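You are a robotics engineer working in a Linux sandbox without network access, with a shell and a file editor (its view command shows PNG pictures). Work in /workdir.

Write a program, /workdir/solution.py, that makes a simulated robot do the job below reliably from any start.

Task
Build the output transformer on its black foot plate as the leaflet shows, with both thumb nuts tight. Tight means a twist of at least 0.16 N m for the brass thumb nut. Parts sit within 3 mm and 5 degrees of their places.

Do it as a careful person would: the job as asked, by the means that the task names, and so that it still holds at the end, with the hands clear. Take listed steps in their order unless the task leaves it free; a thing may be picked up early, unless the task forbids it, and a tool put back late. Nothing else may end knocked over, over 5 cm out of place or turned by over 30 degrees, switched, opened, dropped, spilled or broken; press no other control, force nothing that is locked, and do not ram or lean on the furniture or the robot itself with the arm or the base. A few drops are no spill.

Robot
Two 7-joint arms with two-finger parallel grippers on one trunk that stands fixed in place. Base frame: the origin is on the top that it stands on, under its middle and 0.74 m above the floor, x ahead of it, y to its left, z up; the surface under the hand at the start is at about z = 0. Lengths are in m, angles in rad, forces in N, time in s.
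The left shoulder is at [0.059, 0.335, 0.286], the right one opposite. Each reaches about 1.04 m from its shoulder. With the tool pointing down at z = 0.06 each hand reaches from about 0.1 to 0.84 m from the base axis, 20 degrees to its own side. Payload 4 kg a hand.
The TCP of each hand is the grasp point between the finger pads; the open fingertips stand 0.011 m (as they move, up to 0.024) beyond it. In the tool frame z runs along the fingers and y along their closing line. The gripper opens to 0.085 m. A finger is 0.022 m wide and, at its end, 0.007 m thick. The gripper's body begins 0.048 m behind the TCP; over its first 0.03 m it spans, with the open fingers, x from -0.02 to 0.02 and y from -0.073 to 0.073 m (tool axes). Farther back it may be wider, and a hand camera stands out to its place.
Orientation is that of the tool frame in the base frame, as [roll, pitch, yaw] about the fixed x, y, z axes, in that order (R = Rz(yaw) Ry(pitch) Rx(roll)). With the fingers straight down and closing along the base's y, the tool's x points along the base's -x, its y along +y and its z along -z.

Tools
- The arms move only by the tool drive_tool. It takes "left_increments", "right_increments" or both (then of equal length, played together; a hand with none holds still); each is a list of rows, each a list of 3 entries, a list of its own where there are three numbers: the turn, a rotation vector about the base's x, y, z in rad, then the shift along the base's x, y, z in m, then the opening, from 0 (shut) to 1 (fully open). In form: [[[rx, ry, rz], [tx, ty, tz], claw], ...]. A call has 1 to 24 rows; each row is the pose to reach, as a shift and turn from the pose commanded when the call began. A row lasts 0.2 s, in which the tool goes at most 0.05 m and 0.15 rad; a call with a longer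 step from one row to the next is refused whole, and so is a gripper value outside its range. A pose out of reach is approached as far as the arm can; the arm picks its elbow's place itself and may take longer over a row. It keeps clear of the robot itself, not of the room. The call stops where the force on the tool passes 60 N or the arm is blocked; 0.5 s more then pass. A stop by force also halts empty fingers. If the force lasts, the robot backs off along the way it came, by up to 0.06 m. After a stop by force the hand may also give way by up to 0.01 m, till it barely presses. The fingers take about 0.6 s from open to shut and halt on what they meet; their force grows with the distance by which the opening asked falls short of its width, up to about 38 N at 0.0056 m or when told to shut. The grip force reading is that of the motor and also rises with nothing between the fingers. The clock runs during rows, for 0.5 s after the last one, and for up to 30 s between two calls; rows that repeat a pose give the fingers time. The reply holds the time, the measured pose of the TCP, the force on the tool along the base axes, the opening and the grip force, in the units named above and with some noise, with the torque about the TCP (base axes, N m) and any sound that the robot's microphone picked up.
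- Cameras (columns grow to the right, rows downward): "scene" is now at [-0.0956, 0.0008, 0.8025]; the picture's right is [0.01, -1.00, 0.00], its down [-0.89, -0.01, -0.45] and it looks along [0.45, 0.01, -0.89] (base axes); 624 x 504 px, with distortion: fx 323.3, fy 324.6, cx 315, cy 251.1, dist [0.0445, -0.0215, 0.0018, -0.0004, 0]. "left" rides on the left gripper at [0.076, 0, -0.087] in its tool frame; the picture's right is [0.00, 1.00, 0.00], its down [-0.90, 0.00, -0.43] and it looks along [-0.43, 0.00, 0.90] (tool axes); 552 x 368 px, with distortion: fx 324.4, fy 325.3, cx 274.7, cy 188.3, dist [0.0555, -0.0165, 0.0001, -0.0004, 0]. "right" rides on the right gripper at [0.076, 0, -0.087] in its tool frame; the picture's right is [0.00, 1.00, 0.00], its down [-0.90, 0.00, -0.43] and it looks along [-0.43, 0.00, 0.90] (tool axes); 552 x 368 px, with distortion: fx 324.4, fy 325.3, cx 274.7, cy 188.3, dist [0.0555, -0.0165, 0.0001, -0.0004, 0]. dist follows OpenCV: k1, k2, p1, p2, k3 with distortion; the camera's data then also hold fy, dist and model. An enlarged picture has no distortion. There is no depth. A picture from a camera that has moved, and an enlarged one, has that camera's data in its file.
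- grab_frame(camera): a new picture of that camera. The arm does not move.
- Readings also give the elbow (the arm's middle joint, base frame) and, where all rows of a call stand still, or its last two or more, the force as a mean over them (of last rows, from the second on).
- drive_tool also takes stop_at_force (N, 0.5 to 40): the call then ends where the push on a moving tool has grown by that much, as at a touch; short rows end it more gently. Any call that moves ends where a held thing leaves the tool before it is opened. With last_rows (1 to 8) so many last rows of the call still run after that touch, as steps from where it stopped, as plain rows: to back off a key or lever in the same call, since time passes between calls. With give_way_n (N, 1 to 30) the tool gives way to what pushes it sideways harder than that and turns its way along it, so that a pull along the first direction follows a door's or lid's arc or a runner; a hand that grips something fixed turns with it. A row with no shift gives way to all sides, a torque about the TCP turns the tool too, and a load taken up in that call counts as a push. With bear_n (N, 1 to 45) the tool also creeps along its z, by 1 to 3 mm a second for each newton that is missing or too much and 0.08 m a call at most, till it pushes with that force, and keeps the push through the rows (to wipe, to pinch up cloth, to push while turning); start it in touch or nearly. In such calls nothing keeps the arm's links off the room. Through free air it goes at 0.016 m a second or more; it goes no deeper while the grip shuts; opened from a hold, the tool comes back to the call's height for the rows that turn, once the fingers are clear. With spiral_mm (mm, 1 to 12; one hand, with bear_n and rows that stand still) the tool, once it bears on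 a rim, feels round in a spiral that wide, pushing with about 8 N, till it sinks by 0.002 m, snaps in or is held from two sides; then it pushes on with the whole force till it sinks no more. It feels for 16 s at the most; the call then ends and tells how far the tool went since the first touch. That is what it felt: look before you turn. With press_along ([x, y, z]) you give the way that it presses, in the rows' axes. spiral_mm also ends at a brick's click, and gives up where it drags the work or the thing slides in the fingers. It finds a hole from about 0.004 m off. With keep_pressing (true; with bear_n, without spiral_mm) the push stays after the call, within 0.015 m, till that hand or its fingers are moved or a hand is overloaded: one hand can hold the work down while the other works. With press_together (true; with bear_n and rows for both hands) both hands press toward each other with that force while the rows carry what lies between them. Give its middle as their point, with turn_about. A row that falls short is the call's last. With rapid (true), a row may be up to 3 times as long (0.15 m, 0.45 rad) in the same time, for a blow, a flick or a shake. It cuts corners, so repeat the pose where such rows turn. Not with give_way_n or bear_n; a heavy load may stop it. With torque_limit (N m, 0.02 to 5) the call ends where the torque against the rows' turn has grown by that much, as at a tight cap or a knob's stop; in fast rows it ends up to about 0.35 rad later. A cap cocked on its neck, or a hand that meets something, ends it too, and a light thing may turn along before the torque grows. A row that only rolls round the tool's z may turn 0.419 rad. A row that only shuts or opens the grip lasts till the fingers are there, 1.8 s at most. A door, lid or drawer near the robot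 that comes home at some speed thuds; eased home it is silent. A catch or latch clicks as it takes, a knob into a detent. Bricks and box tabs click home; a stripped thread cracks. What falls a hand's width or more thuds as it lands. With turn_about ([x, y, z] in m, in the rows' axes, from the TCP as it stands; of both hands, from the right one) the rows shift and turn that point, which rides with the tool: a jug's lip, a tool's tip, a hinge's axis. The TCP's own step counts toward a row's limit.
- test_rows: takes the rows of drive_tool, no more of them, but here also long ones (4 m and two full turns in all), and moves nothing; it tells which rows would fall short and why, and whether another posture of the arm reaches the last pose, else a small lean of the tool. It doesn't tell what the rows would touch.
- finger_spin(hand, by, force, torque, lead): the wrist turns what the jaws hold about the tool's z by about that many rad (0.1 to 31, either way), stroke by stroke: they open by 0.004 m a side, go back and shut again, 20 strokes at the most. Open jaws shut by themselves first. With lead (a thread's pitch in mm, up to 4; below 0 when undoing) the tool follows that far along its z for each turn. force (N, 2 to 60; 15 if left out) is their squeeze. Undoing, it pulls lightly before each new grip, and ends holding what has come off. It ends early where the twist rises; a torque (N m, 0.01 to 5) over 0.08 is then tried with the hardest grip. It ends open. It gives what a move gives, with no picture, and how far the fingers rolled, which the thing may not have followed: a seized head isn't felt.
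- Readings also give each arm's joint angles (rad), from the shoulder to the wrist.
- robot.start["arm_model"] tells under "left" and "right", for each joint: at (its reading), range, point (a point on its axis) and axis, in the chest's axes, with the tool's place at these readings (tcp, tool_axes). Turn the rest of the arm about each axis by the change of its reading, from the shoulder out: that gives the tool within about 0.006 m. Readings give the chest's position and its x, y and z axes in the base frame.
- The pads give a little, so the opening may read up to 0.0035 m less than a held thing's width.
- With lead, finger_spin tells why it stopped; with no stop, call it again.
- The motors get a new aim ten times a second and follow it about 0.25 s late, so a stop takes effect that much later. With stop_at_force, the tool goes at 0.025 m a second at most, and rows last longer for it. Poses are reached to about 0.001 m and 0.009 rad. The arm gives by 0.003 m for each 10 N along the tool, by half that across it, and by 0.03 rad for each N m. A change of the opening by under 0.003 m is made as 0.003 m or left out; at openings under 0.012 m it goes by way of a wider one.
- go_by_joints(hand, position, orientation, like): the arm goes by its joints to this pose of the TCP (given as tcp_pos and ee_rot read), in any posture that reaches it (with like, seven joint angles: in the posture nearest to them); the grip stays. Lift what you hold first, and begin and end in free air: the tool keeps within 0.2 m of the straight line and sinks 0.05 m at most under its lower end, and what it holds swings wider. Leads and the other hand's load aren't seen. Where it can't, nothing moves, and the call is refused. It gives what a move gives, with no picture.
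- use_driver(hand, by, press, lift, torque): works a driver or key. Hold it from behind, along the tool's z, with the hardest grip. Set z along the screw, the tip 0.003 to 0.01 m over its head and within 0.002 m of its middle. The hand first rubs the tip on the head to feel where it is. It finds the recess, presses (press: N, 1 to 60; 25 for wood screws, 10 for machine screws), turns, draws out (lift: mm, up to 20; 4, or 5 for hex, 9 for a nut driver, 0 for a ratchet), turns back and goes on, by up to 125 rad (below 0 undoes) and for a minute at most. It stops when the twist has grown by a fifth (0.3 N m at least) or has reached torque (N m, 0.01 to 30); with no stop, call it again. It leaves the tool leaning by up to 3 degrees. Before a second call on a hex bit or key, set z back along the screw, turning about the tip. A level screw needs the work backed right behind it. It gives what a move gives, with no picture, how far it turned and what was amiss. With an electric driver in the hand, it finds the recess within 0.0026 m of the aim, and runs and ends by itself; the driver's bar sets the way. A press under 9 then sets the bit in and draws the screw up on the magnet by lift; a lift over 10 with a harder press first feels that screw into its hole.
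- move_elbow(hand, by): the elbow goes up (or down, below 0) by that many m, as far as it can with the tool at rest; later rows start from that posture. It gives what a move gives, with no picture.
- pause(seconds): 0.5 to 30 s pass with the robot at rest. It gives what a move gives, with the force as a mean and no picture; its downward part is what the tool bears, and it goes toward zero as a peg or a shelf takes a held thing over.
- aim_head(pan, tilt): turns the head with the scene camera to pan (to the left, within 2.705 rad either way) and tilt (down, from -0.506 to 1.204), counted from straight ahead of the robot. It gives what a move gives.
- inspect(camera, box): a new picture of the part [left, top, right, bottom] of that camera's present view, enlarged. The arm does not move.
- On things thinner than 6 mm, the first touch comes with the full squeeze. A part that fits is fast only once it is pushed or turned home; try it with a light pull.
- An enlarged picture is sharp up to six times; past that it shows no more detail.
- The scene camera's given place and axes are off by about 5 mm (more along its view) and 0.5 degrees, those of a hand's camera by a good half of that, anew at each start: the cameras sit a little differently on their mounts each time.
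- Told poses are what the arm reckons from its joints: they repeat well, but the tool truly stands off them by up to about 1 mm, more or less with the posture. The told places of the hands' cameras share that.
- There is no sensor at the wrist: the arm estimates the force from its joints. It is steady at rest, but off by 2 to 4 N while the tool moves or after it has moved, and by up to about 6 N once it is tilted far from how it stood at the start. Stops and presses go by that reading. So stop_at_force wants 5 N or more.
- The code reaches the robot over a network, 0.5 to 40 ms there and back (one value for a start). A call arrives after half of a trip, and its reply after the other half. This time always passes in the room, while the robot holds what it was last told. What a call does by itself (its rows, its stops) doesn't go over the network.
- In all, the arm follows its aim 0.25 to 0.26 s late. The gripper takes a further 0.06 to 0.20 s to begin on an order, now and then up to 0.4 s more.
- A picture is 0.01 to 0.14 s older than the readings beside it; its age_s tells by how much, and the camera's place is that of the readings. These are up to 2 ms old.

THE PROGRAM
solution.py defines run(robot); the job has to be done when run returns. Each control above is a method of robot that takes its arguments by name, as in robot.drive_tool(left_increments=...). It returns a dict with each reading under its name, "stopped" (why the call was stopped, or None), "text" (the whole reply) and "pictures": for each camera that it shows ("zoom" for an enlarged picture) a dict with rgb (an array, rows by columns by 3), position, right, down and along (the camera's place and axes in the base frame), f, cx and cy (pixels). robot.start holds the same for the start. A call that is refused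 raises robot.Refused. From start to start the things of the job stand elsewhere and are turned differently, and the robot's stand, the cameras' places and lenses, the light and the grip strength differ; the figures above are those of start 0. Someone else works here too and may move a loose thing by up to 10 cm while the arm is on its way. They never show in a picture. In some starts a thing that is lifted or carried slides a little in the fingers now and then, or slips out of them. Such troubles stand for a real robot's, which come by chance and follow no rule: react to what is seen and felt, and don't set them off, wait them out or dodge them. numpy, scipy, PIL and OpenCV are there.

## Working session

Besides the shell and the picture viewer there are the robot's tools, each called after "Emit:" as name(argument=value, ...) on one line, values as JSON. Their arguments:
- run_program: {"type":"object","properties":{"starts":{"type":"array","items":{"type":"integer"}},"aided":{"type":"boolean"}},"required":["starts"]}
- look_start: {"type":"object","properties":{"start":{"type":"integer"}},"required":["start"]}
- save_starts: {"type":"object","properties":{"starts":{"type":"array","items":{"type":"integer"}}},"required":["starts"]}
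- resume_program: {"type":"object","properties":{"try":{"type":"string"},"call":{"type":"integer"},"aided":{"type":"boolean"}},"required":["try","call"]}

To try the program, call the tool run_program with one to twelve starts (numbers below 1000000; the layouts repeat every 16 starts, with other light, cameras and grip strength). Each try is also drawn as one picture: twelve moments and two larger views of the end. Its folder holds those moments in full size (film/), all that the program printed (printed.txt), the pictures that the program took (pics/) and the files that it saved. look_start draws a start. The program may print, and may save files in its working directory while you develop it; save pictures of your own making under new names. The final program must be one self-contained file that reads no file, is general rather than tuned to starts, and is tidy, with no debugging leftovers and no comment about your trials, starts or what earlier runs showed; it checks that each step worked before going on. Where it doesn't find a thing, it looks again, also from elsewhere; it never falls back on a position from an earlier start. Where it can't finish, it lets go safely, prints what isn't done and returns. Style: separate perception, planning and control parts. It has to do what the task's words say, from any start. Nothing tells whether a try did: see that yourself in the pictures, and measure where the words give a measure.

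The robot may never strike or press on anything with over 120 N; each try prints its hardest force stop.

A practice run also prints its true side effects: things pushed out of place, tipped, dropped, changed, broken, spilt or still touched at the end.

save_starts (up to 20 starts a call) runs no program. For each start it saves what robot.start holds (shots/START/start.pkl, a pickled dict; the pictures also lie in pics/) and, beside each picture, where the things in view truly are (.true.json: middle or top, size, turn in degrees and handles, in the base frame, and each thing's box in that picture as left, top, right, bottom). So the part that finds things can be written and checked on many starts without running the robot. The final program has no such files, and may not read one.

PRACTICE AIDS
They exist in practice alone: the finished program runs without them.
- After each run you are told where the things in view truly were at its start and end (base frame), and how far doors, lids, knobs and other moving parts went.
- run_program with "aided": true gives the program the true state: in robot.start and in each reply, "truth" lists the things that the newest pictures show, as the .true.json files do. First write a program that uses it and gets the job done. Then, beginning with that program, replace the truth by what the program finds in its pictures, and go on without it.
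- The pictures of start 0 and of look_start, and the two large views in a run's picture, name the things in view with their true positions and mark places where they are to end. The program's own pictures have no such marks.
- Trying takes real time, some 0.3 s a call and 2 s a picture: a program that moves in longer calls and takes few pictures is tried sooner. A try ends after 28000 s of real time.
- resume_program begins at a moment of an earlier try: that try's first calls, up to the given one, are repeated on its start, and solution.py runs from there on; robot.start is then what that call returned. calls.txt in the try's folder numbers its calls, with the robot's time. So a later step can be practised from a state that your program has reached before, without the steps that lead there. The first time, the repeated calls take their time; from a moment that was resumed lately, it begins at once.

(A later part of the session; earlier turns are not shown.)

```bash
cd /workdir && cat src/40_kinematics.py src/45_planner.py
```

```text
# ======================================================================================
# Planning
# ======================================================================================

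class Chain:
    """One arm's kinematics. Postures keep the elbow straight up, away from walls and leaflets."""

    def __init__(self, model, chest):
        self.home = np.array(model["at"])
        self.low, self.high = np.array(model["range"]).T
        self.points = apply(chest, model["point"])
        self.axes = unit(np.array(model["axis"]) @ chest[:3, :3].T)
        self.tool = chest @ pose(model["tcp"], Rotation.from_matrix(np.array(model["tool_axes"]).T).as_matrix())
        self.shoulder = self.points[1]
        self.upper_arm = norm(self.points[3] - self.points[1])
        self.forearm = norm(self.points[5] - self.points[3])
        self.hand = norm(self.tool[:3, 3] - self.points[5])

    def forward(self, q):
        """The tool's pose, and a point and the axis of each joint."""
        turns = Rotation.from_rotvec(self.axes * (q - self.home)[:, None]).as_matrix()
        R, p = np.eye(3), np.zeros(3)
        points, axes = np.empty((7, 3)), np.empty((7, 3))
        for i in range(7):
            points[i], axes[i] = R @ self.points[i] + p, R @ self.axes[i]
            R = R @ turns[i]
            p = points[i] - R @ self.points[i]
        return pose(p, R) @ self.tool, points, axes

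    def solve(self, tool, seed=None):
        """Joint angles for a pose of the tool, or None where it is out of reach."""
        q = self.first_guess(tool) if seed is None else np.array(seed)
        if q is None:
            return None
        free = [0, 1, 3, 4, 5, 6]
        for _ in range(25):
            reached, points, axes = self.forward(q)
            error = difference(tool, reached) * [1, 1, 1, 0.3, 0.3, 0.3]
            if norm(error) < 2e-4:
                if seed is None:
                    q = (q + math.pi) % (2 * math.pi) - math.pi
                return q if self.slack(q) > 0 else None
            J = np.hstack([np.cross(axes, reached[:3, 3] - points), 0.3 * axes])[free].T
            step = np.linalg.solve(J.T @ J + 1e-5 * np.eye(6), J.T @ error)
            q[free] += step * min(1.0, 0.5 / np.abs(step).max())
        return None

    def first_guess(self, tool):
        wrist = tool[:3, 3] - self.hand * tool[:3, 2] - self.shoulder
        a, b, c = self.upper_arm, self.forearm, norm(wrist)
        if not 0.2 < c < a + b:
            return None
        bend = math.acos((c * c - a * a - b * b) / (2 * a * b))
        lean = angle_between(wrist, EZ) - math.acos((a * a + c * c - b * b) / (2 * a * c))
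        q = np.array([math.atan2(wrist[1], wrist[0]) * self.axes[0, 2], lean, 0, bend, 0, math.pi - lean - bend, 0])
        reached, _, axes = self.forward(q)
        x = swing(tool[:3, 2], reached[:3, 2]) @ tool[:3, 0]
        q[6] = math.atan2(np.cross(reached[:3, 0], x) @ axes[6], reached[:3, 0] @ x)
        return q

    def slack(self, q):
        """How far the posture is from the nearest joint limit or from a stretched elbow."""
        margins = np.minimum(q - self.low, self.high - q) - [0.05, 0.05, 0.05, 0.03, 0.05, 0.05, 0.1]
        return float(min(margins.min(), q[3] - 0.3))


TRAVEL_HEIGHT = 0.142  # of the lowest point of hand and load: over the studs and their nuts
SWEEP_HEIGHT = 0.1     # the least that is left of it where a route sags: over any loose part
READY = 0.06           # how far behind a grip the hand stops to look
FINGER_ROOM, PALM_ROOM, LINK_RADIUS = 1.0 * MM, 5 * MM, 0.055
RELEASE = 6 * MM       # how much wider than a part the jaws open to let go of it
STEEPEST = 1.1
DETOUR = [0, -0.2, 0, 0, 0, 0, 0], [0.25, 0.25, 0, 0.3, 0.3, 0.3, 0.5]  # mean and spread of a detour's joint angles


def tool_down(yaw, lean=0.0):
    return rot(EZ * yaw) @ np.diag([-1.0, 1.0, -1.0]) @ rot(EY * lean)


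def backed_off(tool, distance):
    return shifted(tool, -distance * tool[:3, 2])


def lowest_point(tool, opening, load):
    shapes = [(fingers(opening), tool), (PALM, tool)] + ([(load.shape, tool @ load.T)] if load else [])
    return min((shape.skin @ T[2, :3]).min() + T[2, 3] for shape, T in shapes)


def aloft(tool, opening, load=None):
    """The tool's pose raised, if need be, to the height at which it travels."""
    return shifted(tool, EZ * max(0.0, TRAVEL_HEIGHT - lowest_point(tool, opening, load)))


def sweep_length(start, end):
    """About the longest way that a point of the arm goes between two postures."""
    return float(np.abs(end - start) @ [0.6, 0.6, 0.4, 0.5, 0.3, 0.3, 0.1])


class Grip:
    """A way to take a part: the arm, its tool's pose, the part's width there and how far the jaws open."""

    def __init__(self, arm, tool, width, opening, cost):
        self.arm, self.tool, self.width, self.opening, self.cost = arm, tool, width, opening, cost


class Placing:
    """A way to put a held part down: its pose there, and how far above that the fingers must let go."""

    def __init__(self, T, drop, cost):
        self.T, self.drop, self.cost = T, drop, cost


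class Planner:
    """Chooses grips, places and routes that are within reach and clear of everything known."""

    def __init__(self, world, arms):
        self.world, self.arms, self.random = world, arms, np.random.default_rng(0)

    def hand_clear(self, tool, opening, besides=None, load=None, extra=0.0):
        shapes = [(fingers(opening), tool, FINGER_ROOM), (PALM, tool, PALM_ROOM)]
        if load:
            shapes.append((load.shape, tool @ load.T, FINGER_ROOM))
        return not any(collide(shape, T, thing.shape, thing.T,
                               room + thing.margin + (0 if thing in self.world.surfaces else extra))
                       for thing in self.world.things(besides) for shape, T, room in shapes)

    def links_clear(self, arm, joints):
        _, points, _ = arm.chain.forward(joints)
        shares = np.linspace(0, 1, 9)[:, None]
        links = np.vstack([points[1] + shares[3:] * (points[3] - points[1]), points[3] + shares * (points[5] - points[3])])
        other = self.arms[1 - self.arms.index(arm)]
        if np.linalg.norm(links[:, None] - other.parked_points, axis=2).min() < LINK_RADIUS + 0.1:
            return False
        return not any(thing.shape.touches(apply(inverse(thing.T), links), LINK_RADIUS + thing.margin)
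                       for thing in self.world.furniture)

    def posture(self, arm, *tools):
        """Joint angles for the first pose, if the arm can pass through all of them; else None."""
        first = joints = arm.chain.solve(tools[0])
        for tool in tools[1:]:
            joints = None if joints is None else arm.chain.solve(tool, joints)
        if joints is None or not (self.links_clear(arm, first) and self.links_clear(arm, joints)):
            return None
        return first

    def effort(self, arm, start, joints):
        """A cost for a long way and for a posture near the arm's limits."""
        return 0.08 * np.abs(joints - start).max() + 2 * max(0.0, 0.25 - arm.chain.slack(joints))

    def line_clear(self, start, end, opening, besides=None, load=None):
        count = math.ceil(norm(end[:3, 3] - start[:3, 3]) / 0.015)
        return all(self.hand_clear(shifted(start, (end[:3, 3] - start[:3, 3]) * (i + 1) / count), opening, besides, load)
                   for i in range(count))

    def choose_grip(self, part, seat):
        """A grip for building a part in, else for turning it nearer to upright, else for moving it; or None."""
        for shunned in (part.failed_grips, [])[:1 + bool(part.failed_grips)]:
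            grip = (self.useful_grip(part, seat, shunned)
                    or self.plan(part, self.resting_places(part, as_it_is=True), STEEPEST, shunned))
            if grip:
                return grip
        return None

    def useful_grip(self, part, seat, shunned=()):
        return (self.plan(part, [seat], part.kind.lean, shunned)
                or self.plan(part, self.resting_places(part), STEEPEST, shunned))

    def way_station(self, arm, seat):
        """A way to lay the held part down, if possible such that it can be taken on from there; or None."""
        part, found = Part(arm.load.kind, arm.tool @ arm.load.T), []
        for as_it_is, most_drop in ((False, 9), (True, 30)):
            goals = self.resting_places(part, as_it_is)
            for placing in itertools.islice(self.placings(arm, arm.joints, part, arm.load.T, arm.load_width, goals,
                                                          STEEPEST + 0.2, most_drop), 12):
                if self.route(arm, aloft(placing.T @ inverse(arm.load.T), arm.opening, arm.load)):
                    if self.useful_grip(Part(part.kind, placing.T), seat):
                        return placing
                    found.append(placing)
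        return next(iter(found), None)

    def plan(self, part, goals, lean, shunned):
        """The best grip from which the part can be put at one of the goals, or None."""
        best = None
        for cost, R, width in sorted(self.orientations(part, goals, lean), key=lambda item: item[0]):
            if best and cost + 0.15 >= best.cost:
                break
            for arm in self.arms:
                if any(g.arm is arm and norm(rotvec(g.tool[:3, :3].T @ R)) < 0.2 for g in shunned):
                    continue
                for grip, joints in itertools.islice(self.grips(arm, part, R, width), 3):
                    grip.cost += cost
                    if best and grip.cost >= best.cost:
                        break
                    placing = next(self.placings(arm, joints, part, inverse(grip.tool) @ part.T, width, goals, lean, 6), None)
                    if placing:
                        grip.cost += placing.cost
                        best = grip if best is None or grip.cost < best.cost else best
                        break
        return best

    @staticmethod
    def orientations(part, goals, lean):
        """The tool's orientations with the pads flat on the part, each with a cost for leaning and the width."""
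        kind, R = part.kind, part.T[:3, :3]
        downs = np.unique(np.reshape([-(goal @ S)[2, :3] for goal in goals for S in kind.symmetries], (-1, 3)).round(3), axis=0)
        if kind.turned:
            across = np.cross(EZ, R[:, 2]) if abs(R[2, 2]) < 0.995 else np.cross(EX, R[:, 2])
            closings = [(rot(R[:, 2] * a) @ unit(across), kind.size[1]) for a in np.radians(np.arange(0, 360, 15))]
        else:
            closings = [(s * R @ axis, kind.size @ axis) for axis in kind.closings for s in SIDES]
        for y, width in closings:
            square = R[:, 2] if abs(R[:, 2] @ y) < 0.5 else R[:, 1]
            for angle in np.radians(np.arange(0, 360, 7.5)):
                z = rot(y * angle) @ square
                taking, giving = angle_between(z, -EZ), math.acos(min((downs @ (R.T @ z)).max(initial=-1), 1))
                if taking < STEEPEST and giving < lean:
                    yield 1.5 * taking ** 2 + 1.5 * giving ** 2 + 2 * giving, np.column_stack([np.cross(y, z), y, z]), width

    def grips(self, arm, part, R, width):
        """Grips in that orientation that are clear and within reach, the deepest and most central first."""
        kind = part.kind
        middle = pose(part.T[:3, 3] - R[:, 2] * (fingertip(width) - kind.depths[0]), R)
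        ready = backed_off(middle, READY)
        joints = self.posture(arm, aloft(ready, FULL_OPENING), ready, middle)
        if joints is None or not self.hand_clear(ready, width, part):
            return
        options = [(0.2 * k + abs(x) * 50 + c, depth, x, min(width + gap, FULL_OPENING), extra)
                   for k, depth in enumerate(kind.depths) for x in np.array([0] if kind is NUT else [0, -4, 4, -8, 8]) * MM
                   for gap, extra, c in ((12 * MM, 5 * MM, 0), (10 * MM, 0, 0.4), (5 * MM, 0, 1.0))]
        for cost, depth, x, opening, extra in sorted(options):
            tool = shifted(middle, R[:, 2] * (depth - kind.depths[0]) + R[:, 0] * x)
            if not (self.hand_clear(tool, width, part) and self.hand_clear(tool, opening, part, extra=extra)):
                continue
            ready = backed_off(tool, READY)
            if (self.line_clear(tool, ready, opening, part) and self.line_clear(ready, aloft(ready, opening), opening, part)
                    and self.line_clear(tool, aloft(tool, width), width, part)):
                yield Grip(arm, tool, width, opening, cost + self.effort(arm, arm.joints, joints)), joints

    def placings(self, arm, joints, part, hold, width, goals, lean, most_drop=9):
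        """The ways to put a part, held like that, at one of the goals; the best first."""
        options = []
        for T in (goal @ S for goal in goals for S in part.kind.symmetries):
            tool = T @ inverse(hold)
            guess = arm.chain.first_guess(tool) if tilt_of(tool) < lean else None
            if guess is not None:
                options.append((self.effort(arm, joints, guess) + 3 * tilt_of(tool) ** 2, T, tool))
        for cost, T, tool in sorted(options, key=lambda item: item[0])[:32]:
            high = aloft(tool, width, Thing(part.shape, hold))
            reached = self.posture(arm, high, tool)
            if reached is None or arm.chain.slack(reached) < 0.08:
                continue
            for drop in np.arange(most_drop + 1) * MM:
                low = shifted(tool, EZ * drop)
                if self.hand_clear(low, width, part) and self.hand_clear(low, width + RELEASE, part):
                    if self.line_clear(low, high, width + RELEASE, part):
                        yield Placing(T, drop, cost + 30 * drop)
                    break

    def resting_places(self, part, as_it_is=False):
        """Poses on free, level spots in front of the arms, in which the part lies nearer to upright or as it is."""
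        kind, world = part.kind, self.world
        wanted = max(0, kind.turns_left(part.T) - 1)
        rests = [part.T[:3, :3]] if as_it_is else [rest for rest, turns in kind.rests if turns == wanted]
        radius = max(np.linalg.norm(kind.shape.skin @ rest[:2].T, axis=1).max() for rest in rests)
        spots = grid(np.arange(0.12, 0.53, 0.01), np.arange(-0.3, 0.41, 0.01), [0.0])
        beyond = BOARD.solids[0].side_distance(apply(inverse(world.board.T), spots))
        spots[:, 2] = (beyond < 0) * BOARD_TOP * MM
        room = np.min([thing.shape.distance(apply(inverse(thing.T), spots + EZ * z)) - thing.margin
                       for thing in world.things(part) if thing not in world.surfaces for z in (0.01, 0.06)], axis=0) - radius
        appeal = np.minimum(room, 0.06) - 0.1 * np.linalg.norm(spots[:, :2] - [0.3, 0], axis=1)
        usable = (room > 0.012) & (np.abs(beyond) > radius + 4 * MM)
        chosen = []
        for spot in spots[usable][np.argsort(-appeal[usable])]:
            if len(chosen) < 4 and all(norm(spot - other) > 0.08 for other in chosen):
                chosen.append(spot)
        spins = [0.0] if kind.turned and not as_it_is else np.arange(0, 2 * math.pi, math.pi / 4)
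        return [lying(kind, rot(EZ * spin) @ rest, spot, spot[2]) for spot in chosen for rest in rests for spin in spins]

    def route(self, arm, tool):
        """Postures that take the arm to a pose without touching anything, the last being the goal; or None."""
        start, goal = arm.joints, arm.chain.solve(tool)
        if goal is None:
            return None
        for rise, pull in ((0, 0), (0.04, 0), (0.1, 0.04), (0.2, 0.08)):
            for vias in ([(start + goal) / 2], [start, goal]) if rise else ([],):
                path = [start] + [self.raised(arm, q, rise, pull) for q in vias] + [goal]
                if all(q is not None for q in path) and all(self.sweep_clear(arm, a, b) for a, b in zip(path, path[1:])):
                    return path[1:]
        return self.detour(arm, start, goal)

    def detour(self, arm, start, goal):
        """A route through random postures, grown from both ends until these meet; or None."""
        trees = [[start]], [[goal]]
        for _ in range(150):
            via = start + self.random.uniform(-0.1, 1.1) * (goal - start) + self.random.normal(*DETOUR)
            if arm.chain.slack(via) > 0 and self.pose_clear(arm, via, 0.012):
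                paths = [min(tree, key=lambda path: sweep_length(path[-1], via)) + [via] for tree in trees]
                joined = [self.sweep_clear(arm, *path[-2:]) for path in paths]
                if all(joined):
                    return self.shortened(arm, paths[0] + paths[1][-2::-1])
                for tree, path in itertools.compress(zip(trees, paths), joined):
                    tree.append(path)
        return None

    def shortened(self, arm, path):
        """The postures of a clear path after the first, less those that can be skipped."""
        skip = next((k for k in range(len(path) - 1, 1, -1) if self.sweep_clear(arm, path[0], path[k])), 1)
        return path[1:] if len(path) < 3 else [path[skip]] + self.shortened(arm, path[skip:])

    @staticmethod
    def raised(arm, joints, rise, pull):
        tool = arm.chain.forward(joints)[0]
        inward = (arm.chain.shoulder - tool[:3, 3]) * [1, 1, 0]
        return arm.chain.solve(shifted(tool, EZ * rise + unit(inward) * np.clip(norm(inward) - 0.3, 0, pull)), joints)

    def pose_clear(self, arm, joints, extra):
        tool = arm.chain.forward(joints)[0]
        return (lowest_point(tool, arm.opening, arm.load) > SWEEP_HEIGHT and self.links_clear(arm, joints)
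                and self.hand_clear(tool, arm.opening, load=arm.load, extra=extra))

    def sweep_clear(self, arm, start, end):
        length = sweep_length(start, end)
        shares = np.linspace(0, 1, math.ceil(length / 0.02) + 1)[1:-1]
        return all(self.pose_clear(arm, start + s * (end - start), min(0.012, 0.15 * length * min(s, 1 - s) - 0.004))
                   for s in self.random.permutation(shares))

    def vantage(self, arm, point, distance, yaws, leans):
        """The handiest clear pose from which the arm's camera sees a point from that far; or None."""
        options = []
        for yaw, lean in itertools.product(yaws, leans):
            R = tool_down(yaw, lean)
            sight = arm.mount[:3, 3] + distance * unit([-0.35, 0, 1])
            tool = aloft(pose(point - R @ sight, R), arm.opening)
            joints = self.posture(arm, tool)
            if joints is not None:
                slant = angle_between(apply(tool, arm.mount[:3, 3]) - point, EZ)
                options.append((self.effort(arm, arm.joints, joints) + 0.5 * slant ** 2, tool))
        return next((tool for _, tool in sorted(options, key=lambda item: item[0])
                     if self.hand_clear(tool, arm.opening, extra=0.015)), None)

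    def aside(self, arm, tool, bearing):
        """A clear pose a little to the side of this one, for a view from another angle."""
        way = rot(EZ * bearing) @ unit(tool[:3, 1] * [1, 1, 0])
        return self.towards(arm, tool, way * 0.045, (1, -1, 0.45, -0.45))

    def towards(self, arm, tool, shift, shares=(1, 0.75, 0.5, 0.25)):
        """The pose shifted by the first of the shares of a shift that leaves the hand clear and within reach."""
        poses = (shifted(tool, shift * share) for share in shares)
        return next((T for T in poses if self.posture(arm, T) is not None
                     and self.hand_clear(T, FULL_OPENING, load=arm.load, extra=0.01)), tool)
```

```bash
cd /workdir && cat src/50_arm.py src/55_pilot.py
```

```text
# ======================================================================================
# Control: the robot's arms and cameras
# ======================================================================================

ROW_TIME, MOST_ROWS = 0.2, 24
LONGEST_SWING = np.array([1.1, 1.5, 1.5, 1.5, 1.5, 1.5, 2.6])


class Setback(Exception):
    """Something went wrong that another attempt may put right."""


class Link:
    """The robot and its latest readings."""

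    def __init__(self, robot):
        self.robot, self.readings = robot, robot.start

    def call(self, name, **arguments):
        try:
            reply = getattr(self.robot, name)(**arguments)
        except self.robot.Refused as refusal:
            raise Setback(f"{name} was refused: {refusal}") from refusal
        if "left_tcp_pos" in reply:
            self.readings = reply
        return reply

    def enlarge(self, camera, wide, points, margin):
        """A picture of that part of a camera's wide view which holds the points."""
        pixels = wide.project(points)
        middle = (pixels.min(axis=0) + pixels.max(axis=0)) / 2
        extent = np.ptp(pixels, axis=0) + 2 * margin * wide.scale(points.mean(axis=0))
        half = np.clip((extent / wide.size).max(), 1 / 6, 1) * wide.size / 2
        middle = np.clip(middle, half, wide.size - half)
        box = np.round(np.r_[middle - half, middle + half]).astype(int).tolist()
        return self.call("inspect", camera=camera, box=box)["pictures"]["zoom"]


class Arm:
    """One arm with its hand and camera."""

    def __init__(self, link, side):
        self.link, self.side = link, side
        start = link.robot.start
        self.chain = Chain(start["arm_model"][side], pose(start["chest position"], np.array(start["chest axes"]).T))
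        self.correction, self.offset = np.eye(4), np.zeros(3)  # of its camera on the mount, and of its told positions
        self.wide = View(start["pictures"][side])
        self.mount = inverse(self.tool) @ self.wide.camera
        self.claw, self.load, self.load_width, self.parked = 1.0, None, 0.0, False
        self.parking = np.array([0.1 * self.chain.axes[0, 2], -0.2, 0, 1.45, 0, 1.2, 0])
        tool, points, _ = self.chain.forward(self.parking)
        self.parked_points = np.vstack([np.linspace(a, b, 6) for a, b in
                                        itertools.pairwise([points[1], points[3], points[5], tool[:3, 3]])])

    def reading(self, name):
        return self.link.readings[f"{self.side}_{name}"]

    @property
    def tool(self):
        return pose(self.reading("tcp_pos") + self.offset, Rotation.from_euler("xyz", self.reading("ee_rot")).as_matrix())

    @property
    def joints(self):
        return np.array(self.reading("joint angles"))

    @property
    def opening(self):
        return self.reading("grip_width")

    @property
    def lost_load(self):
        return self.load is not None and self.opening < self.load_width - 5 * MM

    def drive(self, steps, **options):
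        """Play steps (shift and turn from where the call begins); returns why it stopped, if it did."""
        rows = [[step[3:].tolist(), step[:3].tolist(), self.claw] for step in steps]
        self.parked = False
        return self.link.call("drive_tool", **{f"{self.side}_increments": rows}, **options)["stopped"]

    def glide(self, target, speed=0.16, **options):
        """Go in a straight line, easing in and out; returns why it stopped short, if it did."""
        step = difference(target, self.tool)
        count = max(1, math.ceil(max(norm(step[:3]) / speed, norm(step[3:]) / 0.4) / ROW_TIME))
        paces = np.ones(count) if options or count < 3 else np.r_[0.5, np.ones(count - 1), 0.5]
        shares, count = np.r_[0, np.cumsum(paces)] / paces.sum(), len(paces)
        for first in range(0, count, MOST_ROWS):
            stopped = self.drive([step * (s - shares[first]) for s in shares[first + 1:first + 1 + MOST_ROWS]], **options)
            if stopped:
                return stopped
        return None

    def move(self, target, speed=0.16):
        """Glide through free air."""
        stopped = self.glide(target, speed)
        if stopped or norm(difference(target, self.tool)[:3]) > 4 * MM:
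            raise Setback(f"the {self.side} arm stopped short: {stopped}")

    def swing_to(self, joints, tool=None, halvings=2):
        """Go by the joints, in stages where the way is long or is refused in one go."""
        T = self.chain.forward(joints)[0] if tool is None else shifted(tool, -self.offset)
        self.parked = False
        if (np.abs(joints - self.joints) < LONGEST_SWING).all():
            try:
                stopped = self.link.call("go_by_joints", hand=self.side, position=T[:3, 3].tolist(), like=joints.tolist(),
                                         orientation=Rotation.from_matrix(T[:3, :3]).as_euler("xyz").tolist())["stopped"]
            except Setback:
                if not halvings:
                    raise
                halvings -= 1
            else:
                if stopped:
                    raise Setback(f"the {self.side} arm stopped short: {stopped}")
                return
        self.swing_to((self.joints + joints) / 2, None, halvings)
        self.swing_to(joints, tool, halvings)

    def set_jaws(self, opening):
        self.claw = min(1.0, opening / FULL_OPENING)
        self.drive([np.zeros(6)])

    def look(self, points, margin, blockers):
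        """An enlarged view of the points, with the fingers among what may hide them."""
        tool = self.tool
        self.wide.camera = tool @ self.mount @ self.correction
        picture = self.link.enlarge(self.side, self.wide, np.atleast_2d(points), margin)
        view = View(picture, self.correction, [*blockers, (fingers(self.opening), tool)])
        view.camera = shifted(view.camera, self.offset)
        return view


# ======================================================================================
# Control: getting about and looking around
# ======================================================================================

class Pilot:
    """Takes the hands about the bench, one at a time, without touching anything."""

    def __init__(self, robot):
        self.link = Link(robot)
        self.arms = [Arm(self.link, side) for side in ("left", "right")]
        self.world = World([arm.chain.shoulder for arm in self.arms])
        self.planner = Planner(self.world, self.arms)

    def unfold(self):
        for arm in self.arms:
            arm.move(shifted(arm.tool, [-0.04, 0, max(0.0, 0.38 - arm.tool[2, 3])]))
        self.park_both()

    def rise(self, arm):
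        high = aloft(arm.tool, arm.opening, arm.load)
        if high[2, 3] > arm.tool[2, 3] + 2 * MM:
            arm.move(high)

    def park(self, arm):
        if not arm.parked:
            self.rise(arm)
            joints = np.r_[arm.parking[:6], np.clip(arm.joints[6], -2.8, 2.8)]
            if arm.tool[2, 3] < 0.3:
                raised = self.planner.raised(arm, arm.joints, 0.32 - arm.tool[2, 3], 0.1)
                if raised is not None and not self.planner.sweep_clear(arm, arm.joints, joints):
                    arm.swing_to(raised)
            arm.swing_to(joints)
            arm.parked = True

    def park_both(self):
        for arm in self.arms:
            self.park(arm)

    def travel(self, arm, tool):
        """Take the tool to a pose at travelling height, with the other arm out of the way."""
        self.park(self.arms[1 - self.arms.index(arm)])
        self.rise(arm)
        path = self.planner.route(arm, tool)
        if path is None and not arm.parked:
            self.park(arm)
            path = self.planner.route(arm, tool)
        if path is None:
            raise Setback("there is no clear way")
        for joints in path[:-1]:
            arm.swing_to(joints)
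        arm.swing_to(path[-1], tool)

    def approach(self, arm, tool):
        """Take the tool to a pose: straight if that is near, else by way of the travelling height."""
        step = difference(tool, arm.tool)
        if (norm(step[:3]) > 0.16 or norm(step[3:]) > 0.12 or abs(arm.joints[2]) > 0.3
                or not self.planner.line_clear(pose(arm.tool[:3, 3], tool[:3, :3]), tool, arm.opening, load=arm.load)):
            self.travel(arm, aloft(tool, arm.opening, arm.load))
        if norm(difference(tool, arm.tool)[:3]) > 2.5 * MM:
            arm.move(tool)

    def go_to_see(self, point, distance):
        """Bring a hand's camera over a point, with the jaws open; returns that arm, or None if neither can."""
        for arm in sorted(self.arms, key=lambda arm: norm(arm.chain.shoulder - point)):
            tool = self.planner.vantage(arm, point, distance, np.arange(0, 6.2, math.pi / 6), (-0.5, -0.25, 0, 0.25, 0.5))
            if tool is not None and self.planner.route(arm, tool) is not None:
                self.travel(arm, tool)
                arm.set_jaws(FULL_OPENING)
                return arm
        return None

    def look(self, arm, points, margin, besides=None):
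        """A hand camera's view of the points, in which everything known but one thing counts as in the way."""
        load = [(arm.load.shape, arm.tool @ arm.load.T)] if arm.load else []
        return arm.look(points, margin, self.world.blockers(besides) + load)

    def look_from_both_sides(self, arm, tool, groups, margin, besides):
        """Views of groups of points on the foot plate, from either side of a tool's line of approach."""
        views = []
        for k, points in enumerate(groups):
            points = apply(self.world.foot.T, points)
            for side in SIDES[::1 - 2 * k]:
                sight = tool[:3, :3] @ unit([-0.22, 0.24 * side, 1])
                eye, middle = apply(tool, arm.mount[:3, 3]), points.mean(axis=0)
                self.approach(arm, self.planner.towards(arm, tool, middle + sight * (eye[2] - middle[2]) / sight[2] - eye))
                views.append(self.look(arm, points, margin, besides))
        return views


QUICK_SEARCH, LAST_SEARCH = ((0, SURE), (1, 0.82)), ((2, LIKELY),)  # thoroughness and least merit


class Scout:
    """Finds the bench and the parts on it, with the head's camera and with those of the hands."""

    def __init__(self, pilot):
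        self.pilot, self.link, self.world = pilot, pilot.link, pilot.world
        self.correction, self.decoys = np.eye(4), []

    def head_view(self):
        return View(self.link.call("grab_frame", camera="scene")["pictures"]["scene"], self.correction)

    def find_bench(self):
        """Find the kit board, the leaflets and the foot plate, and learn how each camera truly sits."""
        world = self.world
        for pan, tilt in ((0.1, 1.1), (0.5, 1.05), (-0.3, 1.05), (0.1, 0.9), (0.3, 1.2)):
            self.link.call("aim_head", pan=pan, tilt=tilt)
            board = find_board(self.head_view())
            if board is None:
                continue
            self.link.call("aim_head", pan=0.5 * math.atan2(board[1, 3], 0.4), tilt=min(tilt + 0.05, 1.2))
            wide = self.furnish(board)
            close = self.link.enlarge("scene", wide, apply(board @ FOOT_POCKET, FOOT.corners), 0.03)
            foot = find_foot(View(close, self.correction), board @ FOOT_POCKET, 0.025)
            if foot is not None and world.leaflets:
                break
        else:
            raise Setback("the kit board with its foot plate and leaflet isn't seen")
        world.foot = Thing(FOOT, on_table(foot.T))
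        world.built.append(world.foot)
        left, right = (self.calibrate_hand(arm) for arm in self.pilot.arms)
        world.foot.T = nudged(left, difference(right, left) / 2)
        for arm, T in zip(self.pilot.arms, (left, right)):
            arm.offset = difference(world.foot.T, T)[:3]
        self.pilot.park_both()
        self.furnish(world.foot.T @ inverse(FOOT_POCKET))

    def align_head(self, views, board, finest):
        """Set the head's camera right by views of the board, given its place."""
        shift = board @ inverse(refine(BOARD, board, views, BENCH, 5 * finest, finest).T)
        for view in views:
            view.camera = shift @ view.camera
        self.correction = inverse(views[0].told) @ views[0].camera

    def furnish(self, board):
        """Note the board's place and that of the furniture round it; returns the head's view."""
        wide = self.head_view()
        self.align_head([wide], board, 3 * MM)
        self.world.furnish(board, find_leaflets(wide, board) or [leaflet.T for leaflet in self.world.leaflets])
        return wide

    def calibrate_hand(self, arm):
        """Learn how a hand's camera truly sits; returns the foot plate's pose as that arm reckons it."""
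        foot, sightings = self.world.foot, []
        middle = apply(foot.T, EZ * 0.05)
        outward = math.atan2(*(middle - arm.chain.shoulder)[1::-1])
        for yaw, lean, distance in ((1.1, 0, 0.3), (2.0, 0.25, 0.26), (3.1, -0.2, 0.28), (4.2, 0.1, 0.25), (5.1, -0.1, 0.3),
                                    (3.7, 0, 0.32), (2.6, 0, 0.24), (1.5, -0.15, 0.28)):
            tool = self.pilot.planner.vantage(arm, middle, distance, outward + yaw + np.array([0, -0.3, 0.3]), [lean])
            if tool is not None and len(sightings) < 5:
                self.pilot.travel(arm, tool)
                view = self.pilot.look(arm, apply(foot.T, FOOT.corners), 0.008, foot)
                fit = find_foot(view, foot.T, 0.02)
                if fit is not None:
                    sightings.append((view, fit))
        if len(sightings) < 3:
            raise Setback(f"the {arm.side} camera doesn't make out the foot plate")
        arm.correction, T = calibrate(sightings)
        for view, _ in sightings:
            view.camera = view.told @ arm.correction
        arm.correction, foot.T = calibrate([(view, refine(FOOT, T, [view], BENCH, 1.5 * MM, 0.5 * MM))
                                            for view, _ in sightings])
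        return foot.T

    def from_head(self, tiles):
        """Enlarged views of tiles of the bench, each with its windows, taken with both arms drawn back."""
        self.pilot.park_both()
        wide = self.head_view()
        views = [View(self.link.enlarge("scene", wide, tile.corners, 0.05), self.correction) for tile in tiles]
        self.align_head(views, self.world.board.T, 1.2 * MM)
        return [(view, tile.split(3, 2)) for view, tile in zip(views, tiles)]

    def from_hand(self, tile):
        """The same of one tile, from whichever hand can get over it."""
        arm = self.pilot.go_to_see(tile.middle, 0.38)
        return [(self.pilot.look(arm, quarter.corners, 0.05), quarter.split(2, 2)) for quarter in tile.split(2, 2)] if arm else []

    def sight(self, arm, part, earlier):
        """Look at a loose part and correct its pose; returns the views that show it where it is now, if any."""
        view = self.pilot.look(arm, apply(part.T, part.shape.corners), 0.012 if earlier else 0.02, part)
        fit = follow(part.kind, part.T, [view], self.world)
        if fit is None or (fit.merit < LIKELY and not (earlier and norm(fit.T[:3, 3] - part.T[:3, 3]) < 4 * MM)):
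            return []
        both = follow(part.kind, fit.T, [view, *earlier], self.world, 0.004, 0) if earlier else None
        if both is not None and both.quality > fit.quality - 0.15:
            part.T = both.T
            return [view, *earlier]
        part.T = fit.T
        return [view]

    def pin_down(self, part):
        """Measure a loose part's pose from two sides; if it isn't there, it is forgotten. Returns whether it is."""
        arm, views, part.doubtful = self.pilot.go_to_see(part.T[:3, 3], 0.24), [], False
        if arm is None:
            return True
        for tool in [self.pilot.planner.aside(arm, arm.tool, 2.5 * k) for k in range(5)]:
            self.pilot.approach(arm, tool)
            views = self.sight(arm, part, views) or views
            if len(views) > 1:
                return True
        self.forget(part)
        return False

    def forget(self, part):
        self.world.loose.remove(part)
        self.decoys.append(part)

    def pick(self, sights, stages, decoys):
        """Pick parts out of views in stages of thoroughness, and take a close look at the doubtful ones."""
        for thoroughness, least in stages:
            pick_out(sights, self.world, thoroughness, least, decoys)
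            for part in [part for part in self.world.loose if part.doubtful]:
                self.pin_down(part)

    def search(self, wanted):
        """Search ever more widely and thoroughly, for as long as wanted() holds."""
        world = self.world
        middle = world.board.T @ pose([0, -0.075, 0])
        tiles = Patch(middle, (0.45, 0.345)).split(3, 3)
        sights = self.from_head(tiles)
        forget_moved([view for view, _ in sights], world)
        self.pick(sights, QUICK_SEARCH, self.decoys)
        hidden = sorted(tiles, key=lambda tile: min(norm(tile.middle - base.T[:3, 3] * [3, 1.4, 0]) for base in world.bases))
        for tile in hidden:
            if wanted():
                close = self.from_hand(tile)
                self.pick(close, QUICK_SEARCH, [])
                sights += close
        if wanted():
            self.pick(sights, LAST_SEARCH, self.decoys)

    def find(self, kind, point):
        """The loose part of a kind that lies nearest to a point."""
        def parts():
            return [part for part in self.world.loose if part.kind is kind]

        if not parts():
            self.search(lambda: not parts())
        if not parts():
            raise Setback(f"no {kind.name} is seen")
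        return min(parts(), key=lambda part: len(part.failed_grips) + norm(part.T[:3, 3] - point))
```

```bash
cd /workdir && cat src/35_world.py src/37_survey.py
```

```text
# ======================================================================================
# Perception: where the parts are
# ======================================================================================

LOOSE = spread(0.01, 0.006, 0.15, 0.2)
KNOWN = spread(2 * MM, 1.5 * MM, 0.003, 0.01)
HELD = np.array([4 * MM, 1.2 * MM, 2 * MM, 0.015, 0.1, 0.015])
CERTAIN, SURE, LIKELY, POSSIBLE = 0.97, 0.88, 0.72, 0.55  # grades of merit


class Thing:
    """Something with a place, and the room to be left round it."""

    def __init__(self, shape, T, margin=0.0):
        self.shape, self.T, self.margin = shape, T, margin


class Part(Thing):
    def __init__(self, kind, T, doubtful=False):
        super().__init__(kind.shape, T, 1.5 * MM)
        self.kind, self.doubtful, self.failed_grips = kind, doubtful, []


class World:
    """What has been seen of the bench. The foot plate comes first among the things that are built."""

    def __init__(self, shoulders):
        self.table, self.mast = Thing(TABLE, pose()), Thing(MAST, pose(), 0.015)
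        self.bases = [Thing(ARM_BASE, pose(shoulder * [1, 1, 0]), 0.015) for shoulder in shoulders]
        self.board = self.foot = self.clutter = None
        self.surfaces, self.furniture = [self.table], [self.mast]
        self.leaflets, self.stands, self.loose, self.built = [], [], [], []

    def furnish(self, board, leaflets):
        self.board, self.clutter = Thing(BOARD, board), Thing(BEYOND_MAT, board)
        self.surfaces = [self.table, self.board]
        self.stands = [Thing(shape, board @ T) for _, shape, T in STANDS]
        self.leaflets = [Thing(LEAFLET, T, 4 * MM) for T in leaflets]
        self.furniture = [self.mast, self.clutter, Thing(WALL, board, 0.02), *self.leaflets]

    def things(self, besides=None):
        everything = self.surfaces + self.furniture + self.bases + self.stands + self.built + self.loose
        return [thing for thing in everything if thing is not besides]

    def blockers(self, besides=None):
        """The shapes that can hide something from a camera."""
        movable = [(thing.shape, thing.T) for thing in self.built + self.loose + self.leaflets if thing is not besides]
        return movable + [(BOARD_BULK, self.board.T), (MAST_FOOT, self.mast.T)] + [(ARM_FOOT, base.T) for base in self.bases]

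    def missing(self):
        """How many parts of each kind are neither built in nor known to lie anywhere."""
        known = collections.Counter(part.kind for part in self.built[1:] + self.loose)
        return collections.Counter(step.kind for step in STEPS) - known

    def past_board(self, point):
        """How far a point lies beyond the board's rim (negative on the board), and the way outward there."""
        local = apply(inverse(self.board.T), point)
        beyond = np.abs(local[:2]) - BOARD.high[:2]
        axis = int(beyond.argmax())
        return float(beyond[axis]), self.board.T[:3, axis] * math.copysign(1, local[axis])

    def ground(self, point):
        """The height of the board or the table under a point."""
        return BOARD_TOP * MM if self.past_board(point)[0] < 0 else 0.0

    def sunk(self, points):
        """How deep the deepest of the points lies in the table or the board; negative if all are above them."""
        over = BOARD.solids[0].side_distance(apply(inverse(self.board.T), points)) < -1 * MM
        return float((over * BOARD_TOP * MM - points[:, 2]).max())

    def gap(self, points):
        """How far the points are from the nearest thing that could bear them."""
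        return min(thing.shape.distance(apply(inverse(thing.T), points)).min()
                   for thing in self.surfaces + self.stands + self.built + self.loose)

    def floor(self, point):
        """The height of the uppermost fixed surface under a point."""
        tops = [thing.T[2, 3] + solid.centre[2] + solid.half[2] * thing.T[2, 2] for thing in self.stands + self.built
                for solid in thing.shape.solids if solid.side_distance(apply(inverse(thing.T), point)) < 0]
        return max(tops, default=self.ground(point))

    def rest(self, kind, R, point):
        """The pose of a part that lies over a point. On a stand, the clamp's lips hang down beside it."""
        floor = self.floor(point)
        if kind is CLAMP and R[2, 2] > 0.9 and floor > self.ground(point):
            return pose([*point[:2], floor + CLAMP.shape.high[2]], R)
        return lying(kind, R, point, floor)


@functools.cache
def attitudes(kind, thoroughness):
    """Orientations to look for: 0 upright, 1 every way in which the part can lie level, 2 any way at all."""
    rests = [rest for rest, _ in kind.rests[:None if thoroughness else 1]]
    step = np.clip(4.5 * MM / kind.shape.reach, 0.06, 0.3) * (1.5 if thoroughness == 2 else 1)
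    if thoroughness == 2:
        ups = unit(grid(*[[-1, -0.4, 0, 0.4, 1]] * 3))
        rests = [swing(up + 1e-6 * EX, EZ) for up in ups if norm(up) > 0.5]
    found = []
    for rest in rests:
        alike = np.array([rest @ S[:3, :3] for S in kind.symmetries])
        if all((alike[:, 2] @ other[2]).max() < 0.95 for other, _ in found):
            period = 2 * math.pi / (np.abs(alike[:, 2] - rest[2]).max(axis=1) < 0.01).sum()
            found.append((rest, np.arange(0, period, step) if period > 1 else [0.0]))
    return [rot(EZ * spin) @ rest for rest, spins in found for spin in spins]


def lying(kind, R, point, floor):
    return pose([*point[:2], floor + kind.height(R)], R)


def level_poses(kind, point, world):
    return [world.rest(kind, R, point) for R in attitudes(kind, 1)]


def slanting_poses(kind, point, world):
    """Ways in which a part with its middle over that point can lie with one side up on the board's rim."""
    beyond, outward = world.past_board(point)
    poses = []
    for R in attitudes(kind, 1):
        reach = float((kind.shape.skin @ R.T @ outward).max())
        if -0.012 < beyond < reach + 0.012:
            for run in (1.8 * reach, 1.1 * reach):
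                slope = math.asin(min(BOARD_TOP * MM / run, 0.8))
                poses.append(lying(kind, rot(np.cross(EZ, outward) * slope) @ R, point, 0))
    return poses


def share_shown(shape, T, view):
    """The share of a shape's edges that are within the picture and not behind anything known."""
    return len(outline(view, shape, T)[0]) / max(1, len(outline(view, shape, T, use_blockers=False)[0]))


def share_marked(shape, T, points, view):
    """The share of some points of a shape at which the picture shows an edge though the shape has none."""
    pixels, scale = view.project(points), view.scale(T[:3, 3])
    edges, k = outline(view, shape, T, use_blockers=False)[1], max(1, round(0.6 * MM * scale))
    plain = np.linalg.norm(pixels[:, None] - edges, axis=2).min(axis=1, initial=np.inf) > max(2 * MM * scale, 3)
    x, y = np.round(pixels[plain & view.frames(pixels, k + 1)]).astype(int).T
    image = view.smoothed(max(0.8, 0.3 * MM * scale))
    slope = np.hypot((image[y, x + k] - image[y, x - k]).mean(axis=1), (image[y + k, x] - image[y - k, x]).mean(axis=1))
    return (slope > 20).sum() / max(len(slope), 30)


def merit(kind, fit, view):
    """About 1 for a right fit; less where few edges bear it out, little of the part shows or its faces look wrong."""
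    points = apply(fit.T, kind.shape.inside)
    shown = points[~view.blocked(points)]
    colours = view.colours(shown)
    colours = colours[~glaring(colours)]
    off_colour = np.median(stray(colours, kind.colour)) - 1 if len(colours) > 0.1 * len(points) else 0.0
    marked = 0.0 if kind.turned else share_marked(kind.shape, fit.T, shown[:200], view) - 0.12
    support = fit.quality / kind.clarity * min(1.0, share_shown(kind.shape, fit.T, view) / 0.6)
    return support - 0.5 * max(0.0, off_colour) - max(0.0, marked)


def settled(kind, fit, views, world):
    """The fit again with the part resting on the bench, and level if the pictures allow that."""
    view, up = views[0], fit.T[2, :3]
    axis = np.eye(3)[np.abs(up).argmax()]
    if kind.turned and not axis[2]:
        axis = unit(up * [1, 1, 0])
    R = swing(fit.T[:3, :3] @ axis * np.sign(axis @ up), EZ) @ fit.T[:3, :3]
    sunk = world.sunk(apply(fit.T, kind.shape.skin))
    options = [(fit.T[:3, :3], fit.T[2, 3] + sunk, 0.15)] if sunk > 1 * MM or len(views) == 1 else []
    if angle_between(R[2], up) < 0.05 + 1.5 * MM / kind.shape.reach + 0.3 * (len(views) == 1):
        options = [(R, world.rest(kind, R, fit.T[:3, 3])[2, 3], 0.003), (R, fit.T[2, 3], 0.003)][:1 + (sunk < 0)] + options
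    for R, height, tip in options:
        if abs(height - fit.T[2, 3]) < 0.03 * view.depth(fit.T[:3, 3]):
            start = pose(view.on_plane(view.project(fit.T[:3, 3]), height), R)
            again = refine(kind.shape, start, views, spread(5 * MM, 0.6 * MM, tip, 0.1), 1.5 * MM)
            if again.quality > fit.quality - (0.12 if sunk > 2 * MM else 0.05):
                again.T[2, 3] = height if tip < 0.01 else again.T[2, 3]
                return again
    return fit


def follow(kind, T, views, world, reach=0.015, thoroughness=2):
    """Find a part near a pose; the newest picture comes first. None if it isn't there."""
    point, cell = T[:3, 3], np.clip(kind.shape.reach / 25, 0.7 * MM, 1.5 * MM)
    stages = [lambda: [nudged(T, np.r_[0, 0, 0, EZ * a]) for a in (0, -0.1, 0.1)],
              lambda: level_poses(kind, point, world),
              lambda: slanting_poses(kind, point, world),
              lambda: [pose(point, R) for R in attitudes(kind, 2)]]

    def worth(fit):
        skin = apply(fit.T, kind.shape.skin)
        amiss = max(world.sunk(skin), world.gap(skin) - 0.01) / views[0].depth(point)
        return merit(kind, fit, views[0]) - 8 * max(0.0, amiss - 0.02)

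    best, to_beat = None, POSSIBLE
    for stage in stages[:4 if kind.turned else (1, 3, 4)[thoroughness]]:
        fit = max(candidates(kind.shape, stage(), views, LOOSE, reach, cell, 7, colour=kind.colour), key=worth, default=None)
        if fit is not None and worth(fit) > to_beat:
            best, to_beat = fit, worth(fit) + 0.03
        if to_beat > CERTAIN and not kind.turned:
            break
    if best is not None:
        best = settled(kind, best, views, world)
        best.T, best.merit = kind.nearest(best.T, T), worth(best)
    return best


def find_in_hand(kind, expected, views):
    """Find a held part in pictures reckoned in the tool's frame. It may have slid or swung between the pads."""
    best = refine(kind.shape, expected, views, HELD, 2.0 * MM)
    if best.quality < 0.7:
        pivot = pose(EZ * (fingertip(kind.size[1]) - 4 * MM))
        guesses = [shifted(pivot @ turn(EY * a) @ inverse(pivot) @ expected, EZ * z * MM)
                   for a in np.radians(np.arange(-48, 49, 4)) for z in (-3, 0, 3, 6, 10)]
        other = locate(kind.shape, guesses, views, HELD, 0.012, keep=6)
        best = other if other is not None and other.quality > best.quality + 0.03 else best
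    return best


def find_near_seat(kind, seat, views):
    """Find a part that may have stuck on the way to its seat, or lies askew; None if it isn't there."""
    tips = [np.zeros(3)] + [a * seat[:3, axis] for axis in (0, 1) for a in (-0.4, -0.2, 0.2, 0.4)]
    guesses = [nudged(seat, np.r_[EZ * z * MM, tip + EZ * spin]) for z in range(0, 41, 4) for tip in tips
               for spin in ((0,) if kind.turned else (-0.12, 0, 0.12))]
    fit = locate(kind.shape, guesses, views, LOOSE, 0.02, keep=8, colour=kind.colour)
    return fit if fit is not None and merit(kind, fit, views[0]) > LIKELY else None


def find_known(shape, T, views):
    """Find something that is within a millimetre or two of a pose. Little of it may show, so steps are short."""
    shifts = np.vstack([np.zeros(3), *(side * np.diag([1.2, 1.2, 2.0]) * MM for side in SIDES)])
    fits = [refine(shape, shifted(T, shift), views, KNOWN, 1.0 * MM) for shift in shifts]
    fits.append(refine(shape, T, views, KNOWN, 2.5 * MM))
    return max(fits, key=lambda fit: fit.quality - 30 * norm(fit.T[:3, 3] - T[:3, 3]))


# ======================================================================================
# Perception: searching the bench
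# ======================================================================================

BENCH = spread(0.02, 0.02, 0.02, 0.05)


def find_board(view):
    places = grid(np.arange(0.2, 0.56, 0.07), np.arange(-0.35, 0.36, 0.07), np.arange(-0.3, 0.31, 0.05) - math.pi / 2)
    fit = locate(BOARD, [pose([x, y, 0], rot(EZ * a)) for x, y, a in places], [view],
                 spread(0.02, 0.006, 0.01, 0.05), 0.04, 0.006, 10, 0.003)
    return on_table(fit.T) if fit is not None and fit.quality > 0.5 else None


def find_leaflets(view, board):
    """The leaflets that lean behind the board and beside it."""
    fits = []
    for x in np.arange(-0.75, 0.2, 0.15):
        guesses = [board @ pose([x, 0.16, LEAFLET_FOOT], rot(EZ * a) @ rot(EX * LEAFLET_LEAN))
                   for a in np.arange(-0.3, 0.31, 0.03)]
        fits.append(locate(LEAFLET, guesses, [view], np.array([0.02, 0.02, 0.002, 0.01, 0.01, 0.05]), 0.09, 0.006, 2, 0.003))
    found = []
    for fit in sorted(filter(None, fits), key=lambda fit: -fit.quality):
        if fit.quality > 0.6 and all(norm(fit.T[:3, 3] - T[:3, 3]) > 0.35 for T in found):
            found.append(fit.T)
    return found


def find_foot(view, expected, reach):
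    guesses = [nudged(expected, np.r_[EZ * z, EZ * a]) for z in (-0.006, 0, 0.006) for a in (-0.025, 0, 0.025)]
    fit = locate(FOOT, guesses, [view], BENCH, reach, keep=3, finest=0.5 * MM)
    return fit if fit is not None and fit.quality > 0.5 else None


class Patch:
    """A level rectangle of the bench, given by its frame and half its sides."""

    def __init__(self, T, half):
        self.T, self.half = T, np.array(half)
        self.middle = T[:3, 3]
        self.corners = apply(T, grid(SIDES, SIDES, [0]) * [*half, 0])

    def split(self, columns, rows):
        half = self.half / [columns, rows]
        middles = (2 * grid(range(columns), range(rows)) + 1) * half - self.half
        return [Patch(self.T @ pose([x, y, 0]), half) for x, y in middles]

    def holds(self, point):
        return bool((np.abs(apply(inverse(self.T), point)[:2]) <= self.half).all())


def leads(kind, sights, world, thoroughness):
    """Poses at which a part may lie, each with the view that suggests it: on its stand, then the likeliest first."""
    cell, found = np.clip(kind.shape.reach / 16, 1.2 * MM, 2.5 * MM), []
    stands = [world.board.T @ T for owner, _, T in STANDS if owner is kind]
    for view, windows in sights:
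        for window in windows:
            ground = np.mean([world.ground(corner) for corner in window.corners])
            guesses = [lying(kind, R, window.middle, ground) for R in attitudes(kind, thoroughness)]
            scored = search(view, kind.shape, guesses, window.half.max() + 0.008, cell, 3, kind.colour, 0.4 * kind.shape.reach)
            for T in (T for T in stands if window.holds(T[:3, 3])):
                on_stand = search(view, kind.shape, [world.rest(kind, T[:3, :3], T[:3, 3])], 0.008, cell, 1, kind.colour)
                scored += [(score + 1, P) for score, P in on_stand]
            found += [(score, T, view) for score, T in scored]
    for _, T, view in sorted(found, key=lambda lead: -lead[0]):
        height = world.rest(kind, T[:3, :3], T[:3, 3])[2, 3]
        yield pose(view.on_plane(view.project(T[:3, 3]), height), T[:3, :3]), view


def pick_out(sights, world, thoroughness, least, decoys):
    """Add missing parts of at least that merit to the world, from views given with the windows to search in them."""
    sights = [(view.without(world.blockers()), windows) for view, windows in sights]
    doubtful = []
    for kind in sorted(world.missing(), key=lambda kind: kind.colour is GREY):
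        tried = [decoy for decoy in decoys if decoy.kind is kind]
        for T, view in leads(kind, sights, world, thoroughness if kind.turned else min(thoroughness, 1)):
            if not world.missing()[kind] or len(tried) > len(decoys) + (16, 10, 4)[thoroughness]:
                break
            if taken(Part(kind, T), tried + world.loose, 0.5):
                continue
            tried.append(Part(kind, T))
            fit = follow(kind, T, [view], world, 0.012, thoroughness)
            if fit is not None and fit.merit > least:
                part = Part(kind, fit.T, fit.merit < CERTAIN)
                doubtful.append((fit.merit - 0.2 * taken(part, [world.clutter], 0.5), part))
                if doubtful[-1][0] > CERTAIN and not taken(part, world.built + world.loose):
                    world.loose.append(part)
    for worth, part in sorted(doubtful, key=lambda item: -item[0]):
        if worth > least and world.missing()[part.kind] and not taken(part, world.built + world.loose + world.bases):
            world.loose.append(part)


def taken(part, others, share=0.15):
    """Whether a part would have to lie inside one of the others by that share of its bulk, or in its very place."""
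    return any((other.shape.distance(apply(inverse(other.T) @ part.T, part.shape.inside)) < 0).mean() > share
               or (other.shape is part.shape and norm(part.T[:3, 3] - other.T[:3, 3]) < max(part.kind.size[2] / 2, 4 * MM))
               for other in others)


def forget_moved(views, world):
    """Drop those loose parts from the world that the views ought to show and don't."""
    for part in list(world.loose):
        shown = [view.without(world.blockers(part)) for view in views if view.frames(view.project(part.T[:3, 3]), 20)]
        view = max(shown, key=lambda view: share_shown(part.shape, part.T, view), default=None)
        if view is not None and share_shown(part.shape, part.T, view) > 0.8:
            if follow(part.kind, part.T, [view], world, 0.008, 0) is None:
                world.loose.remove(part)
```

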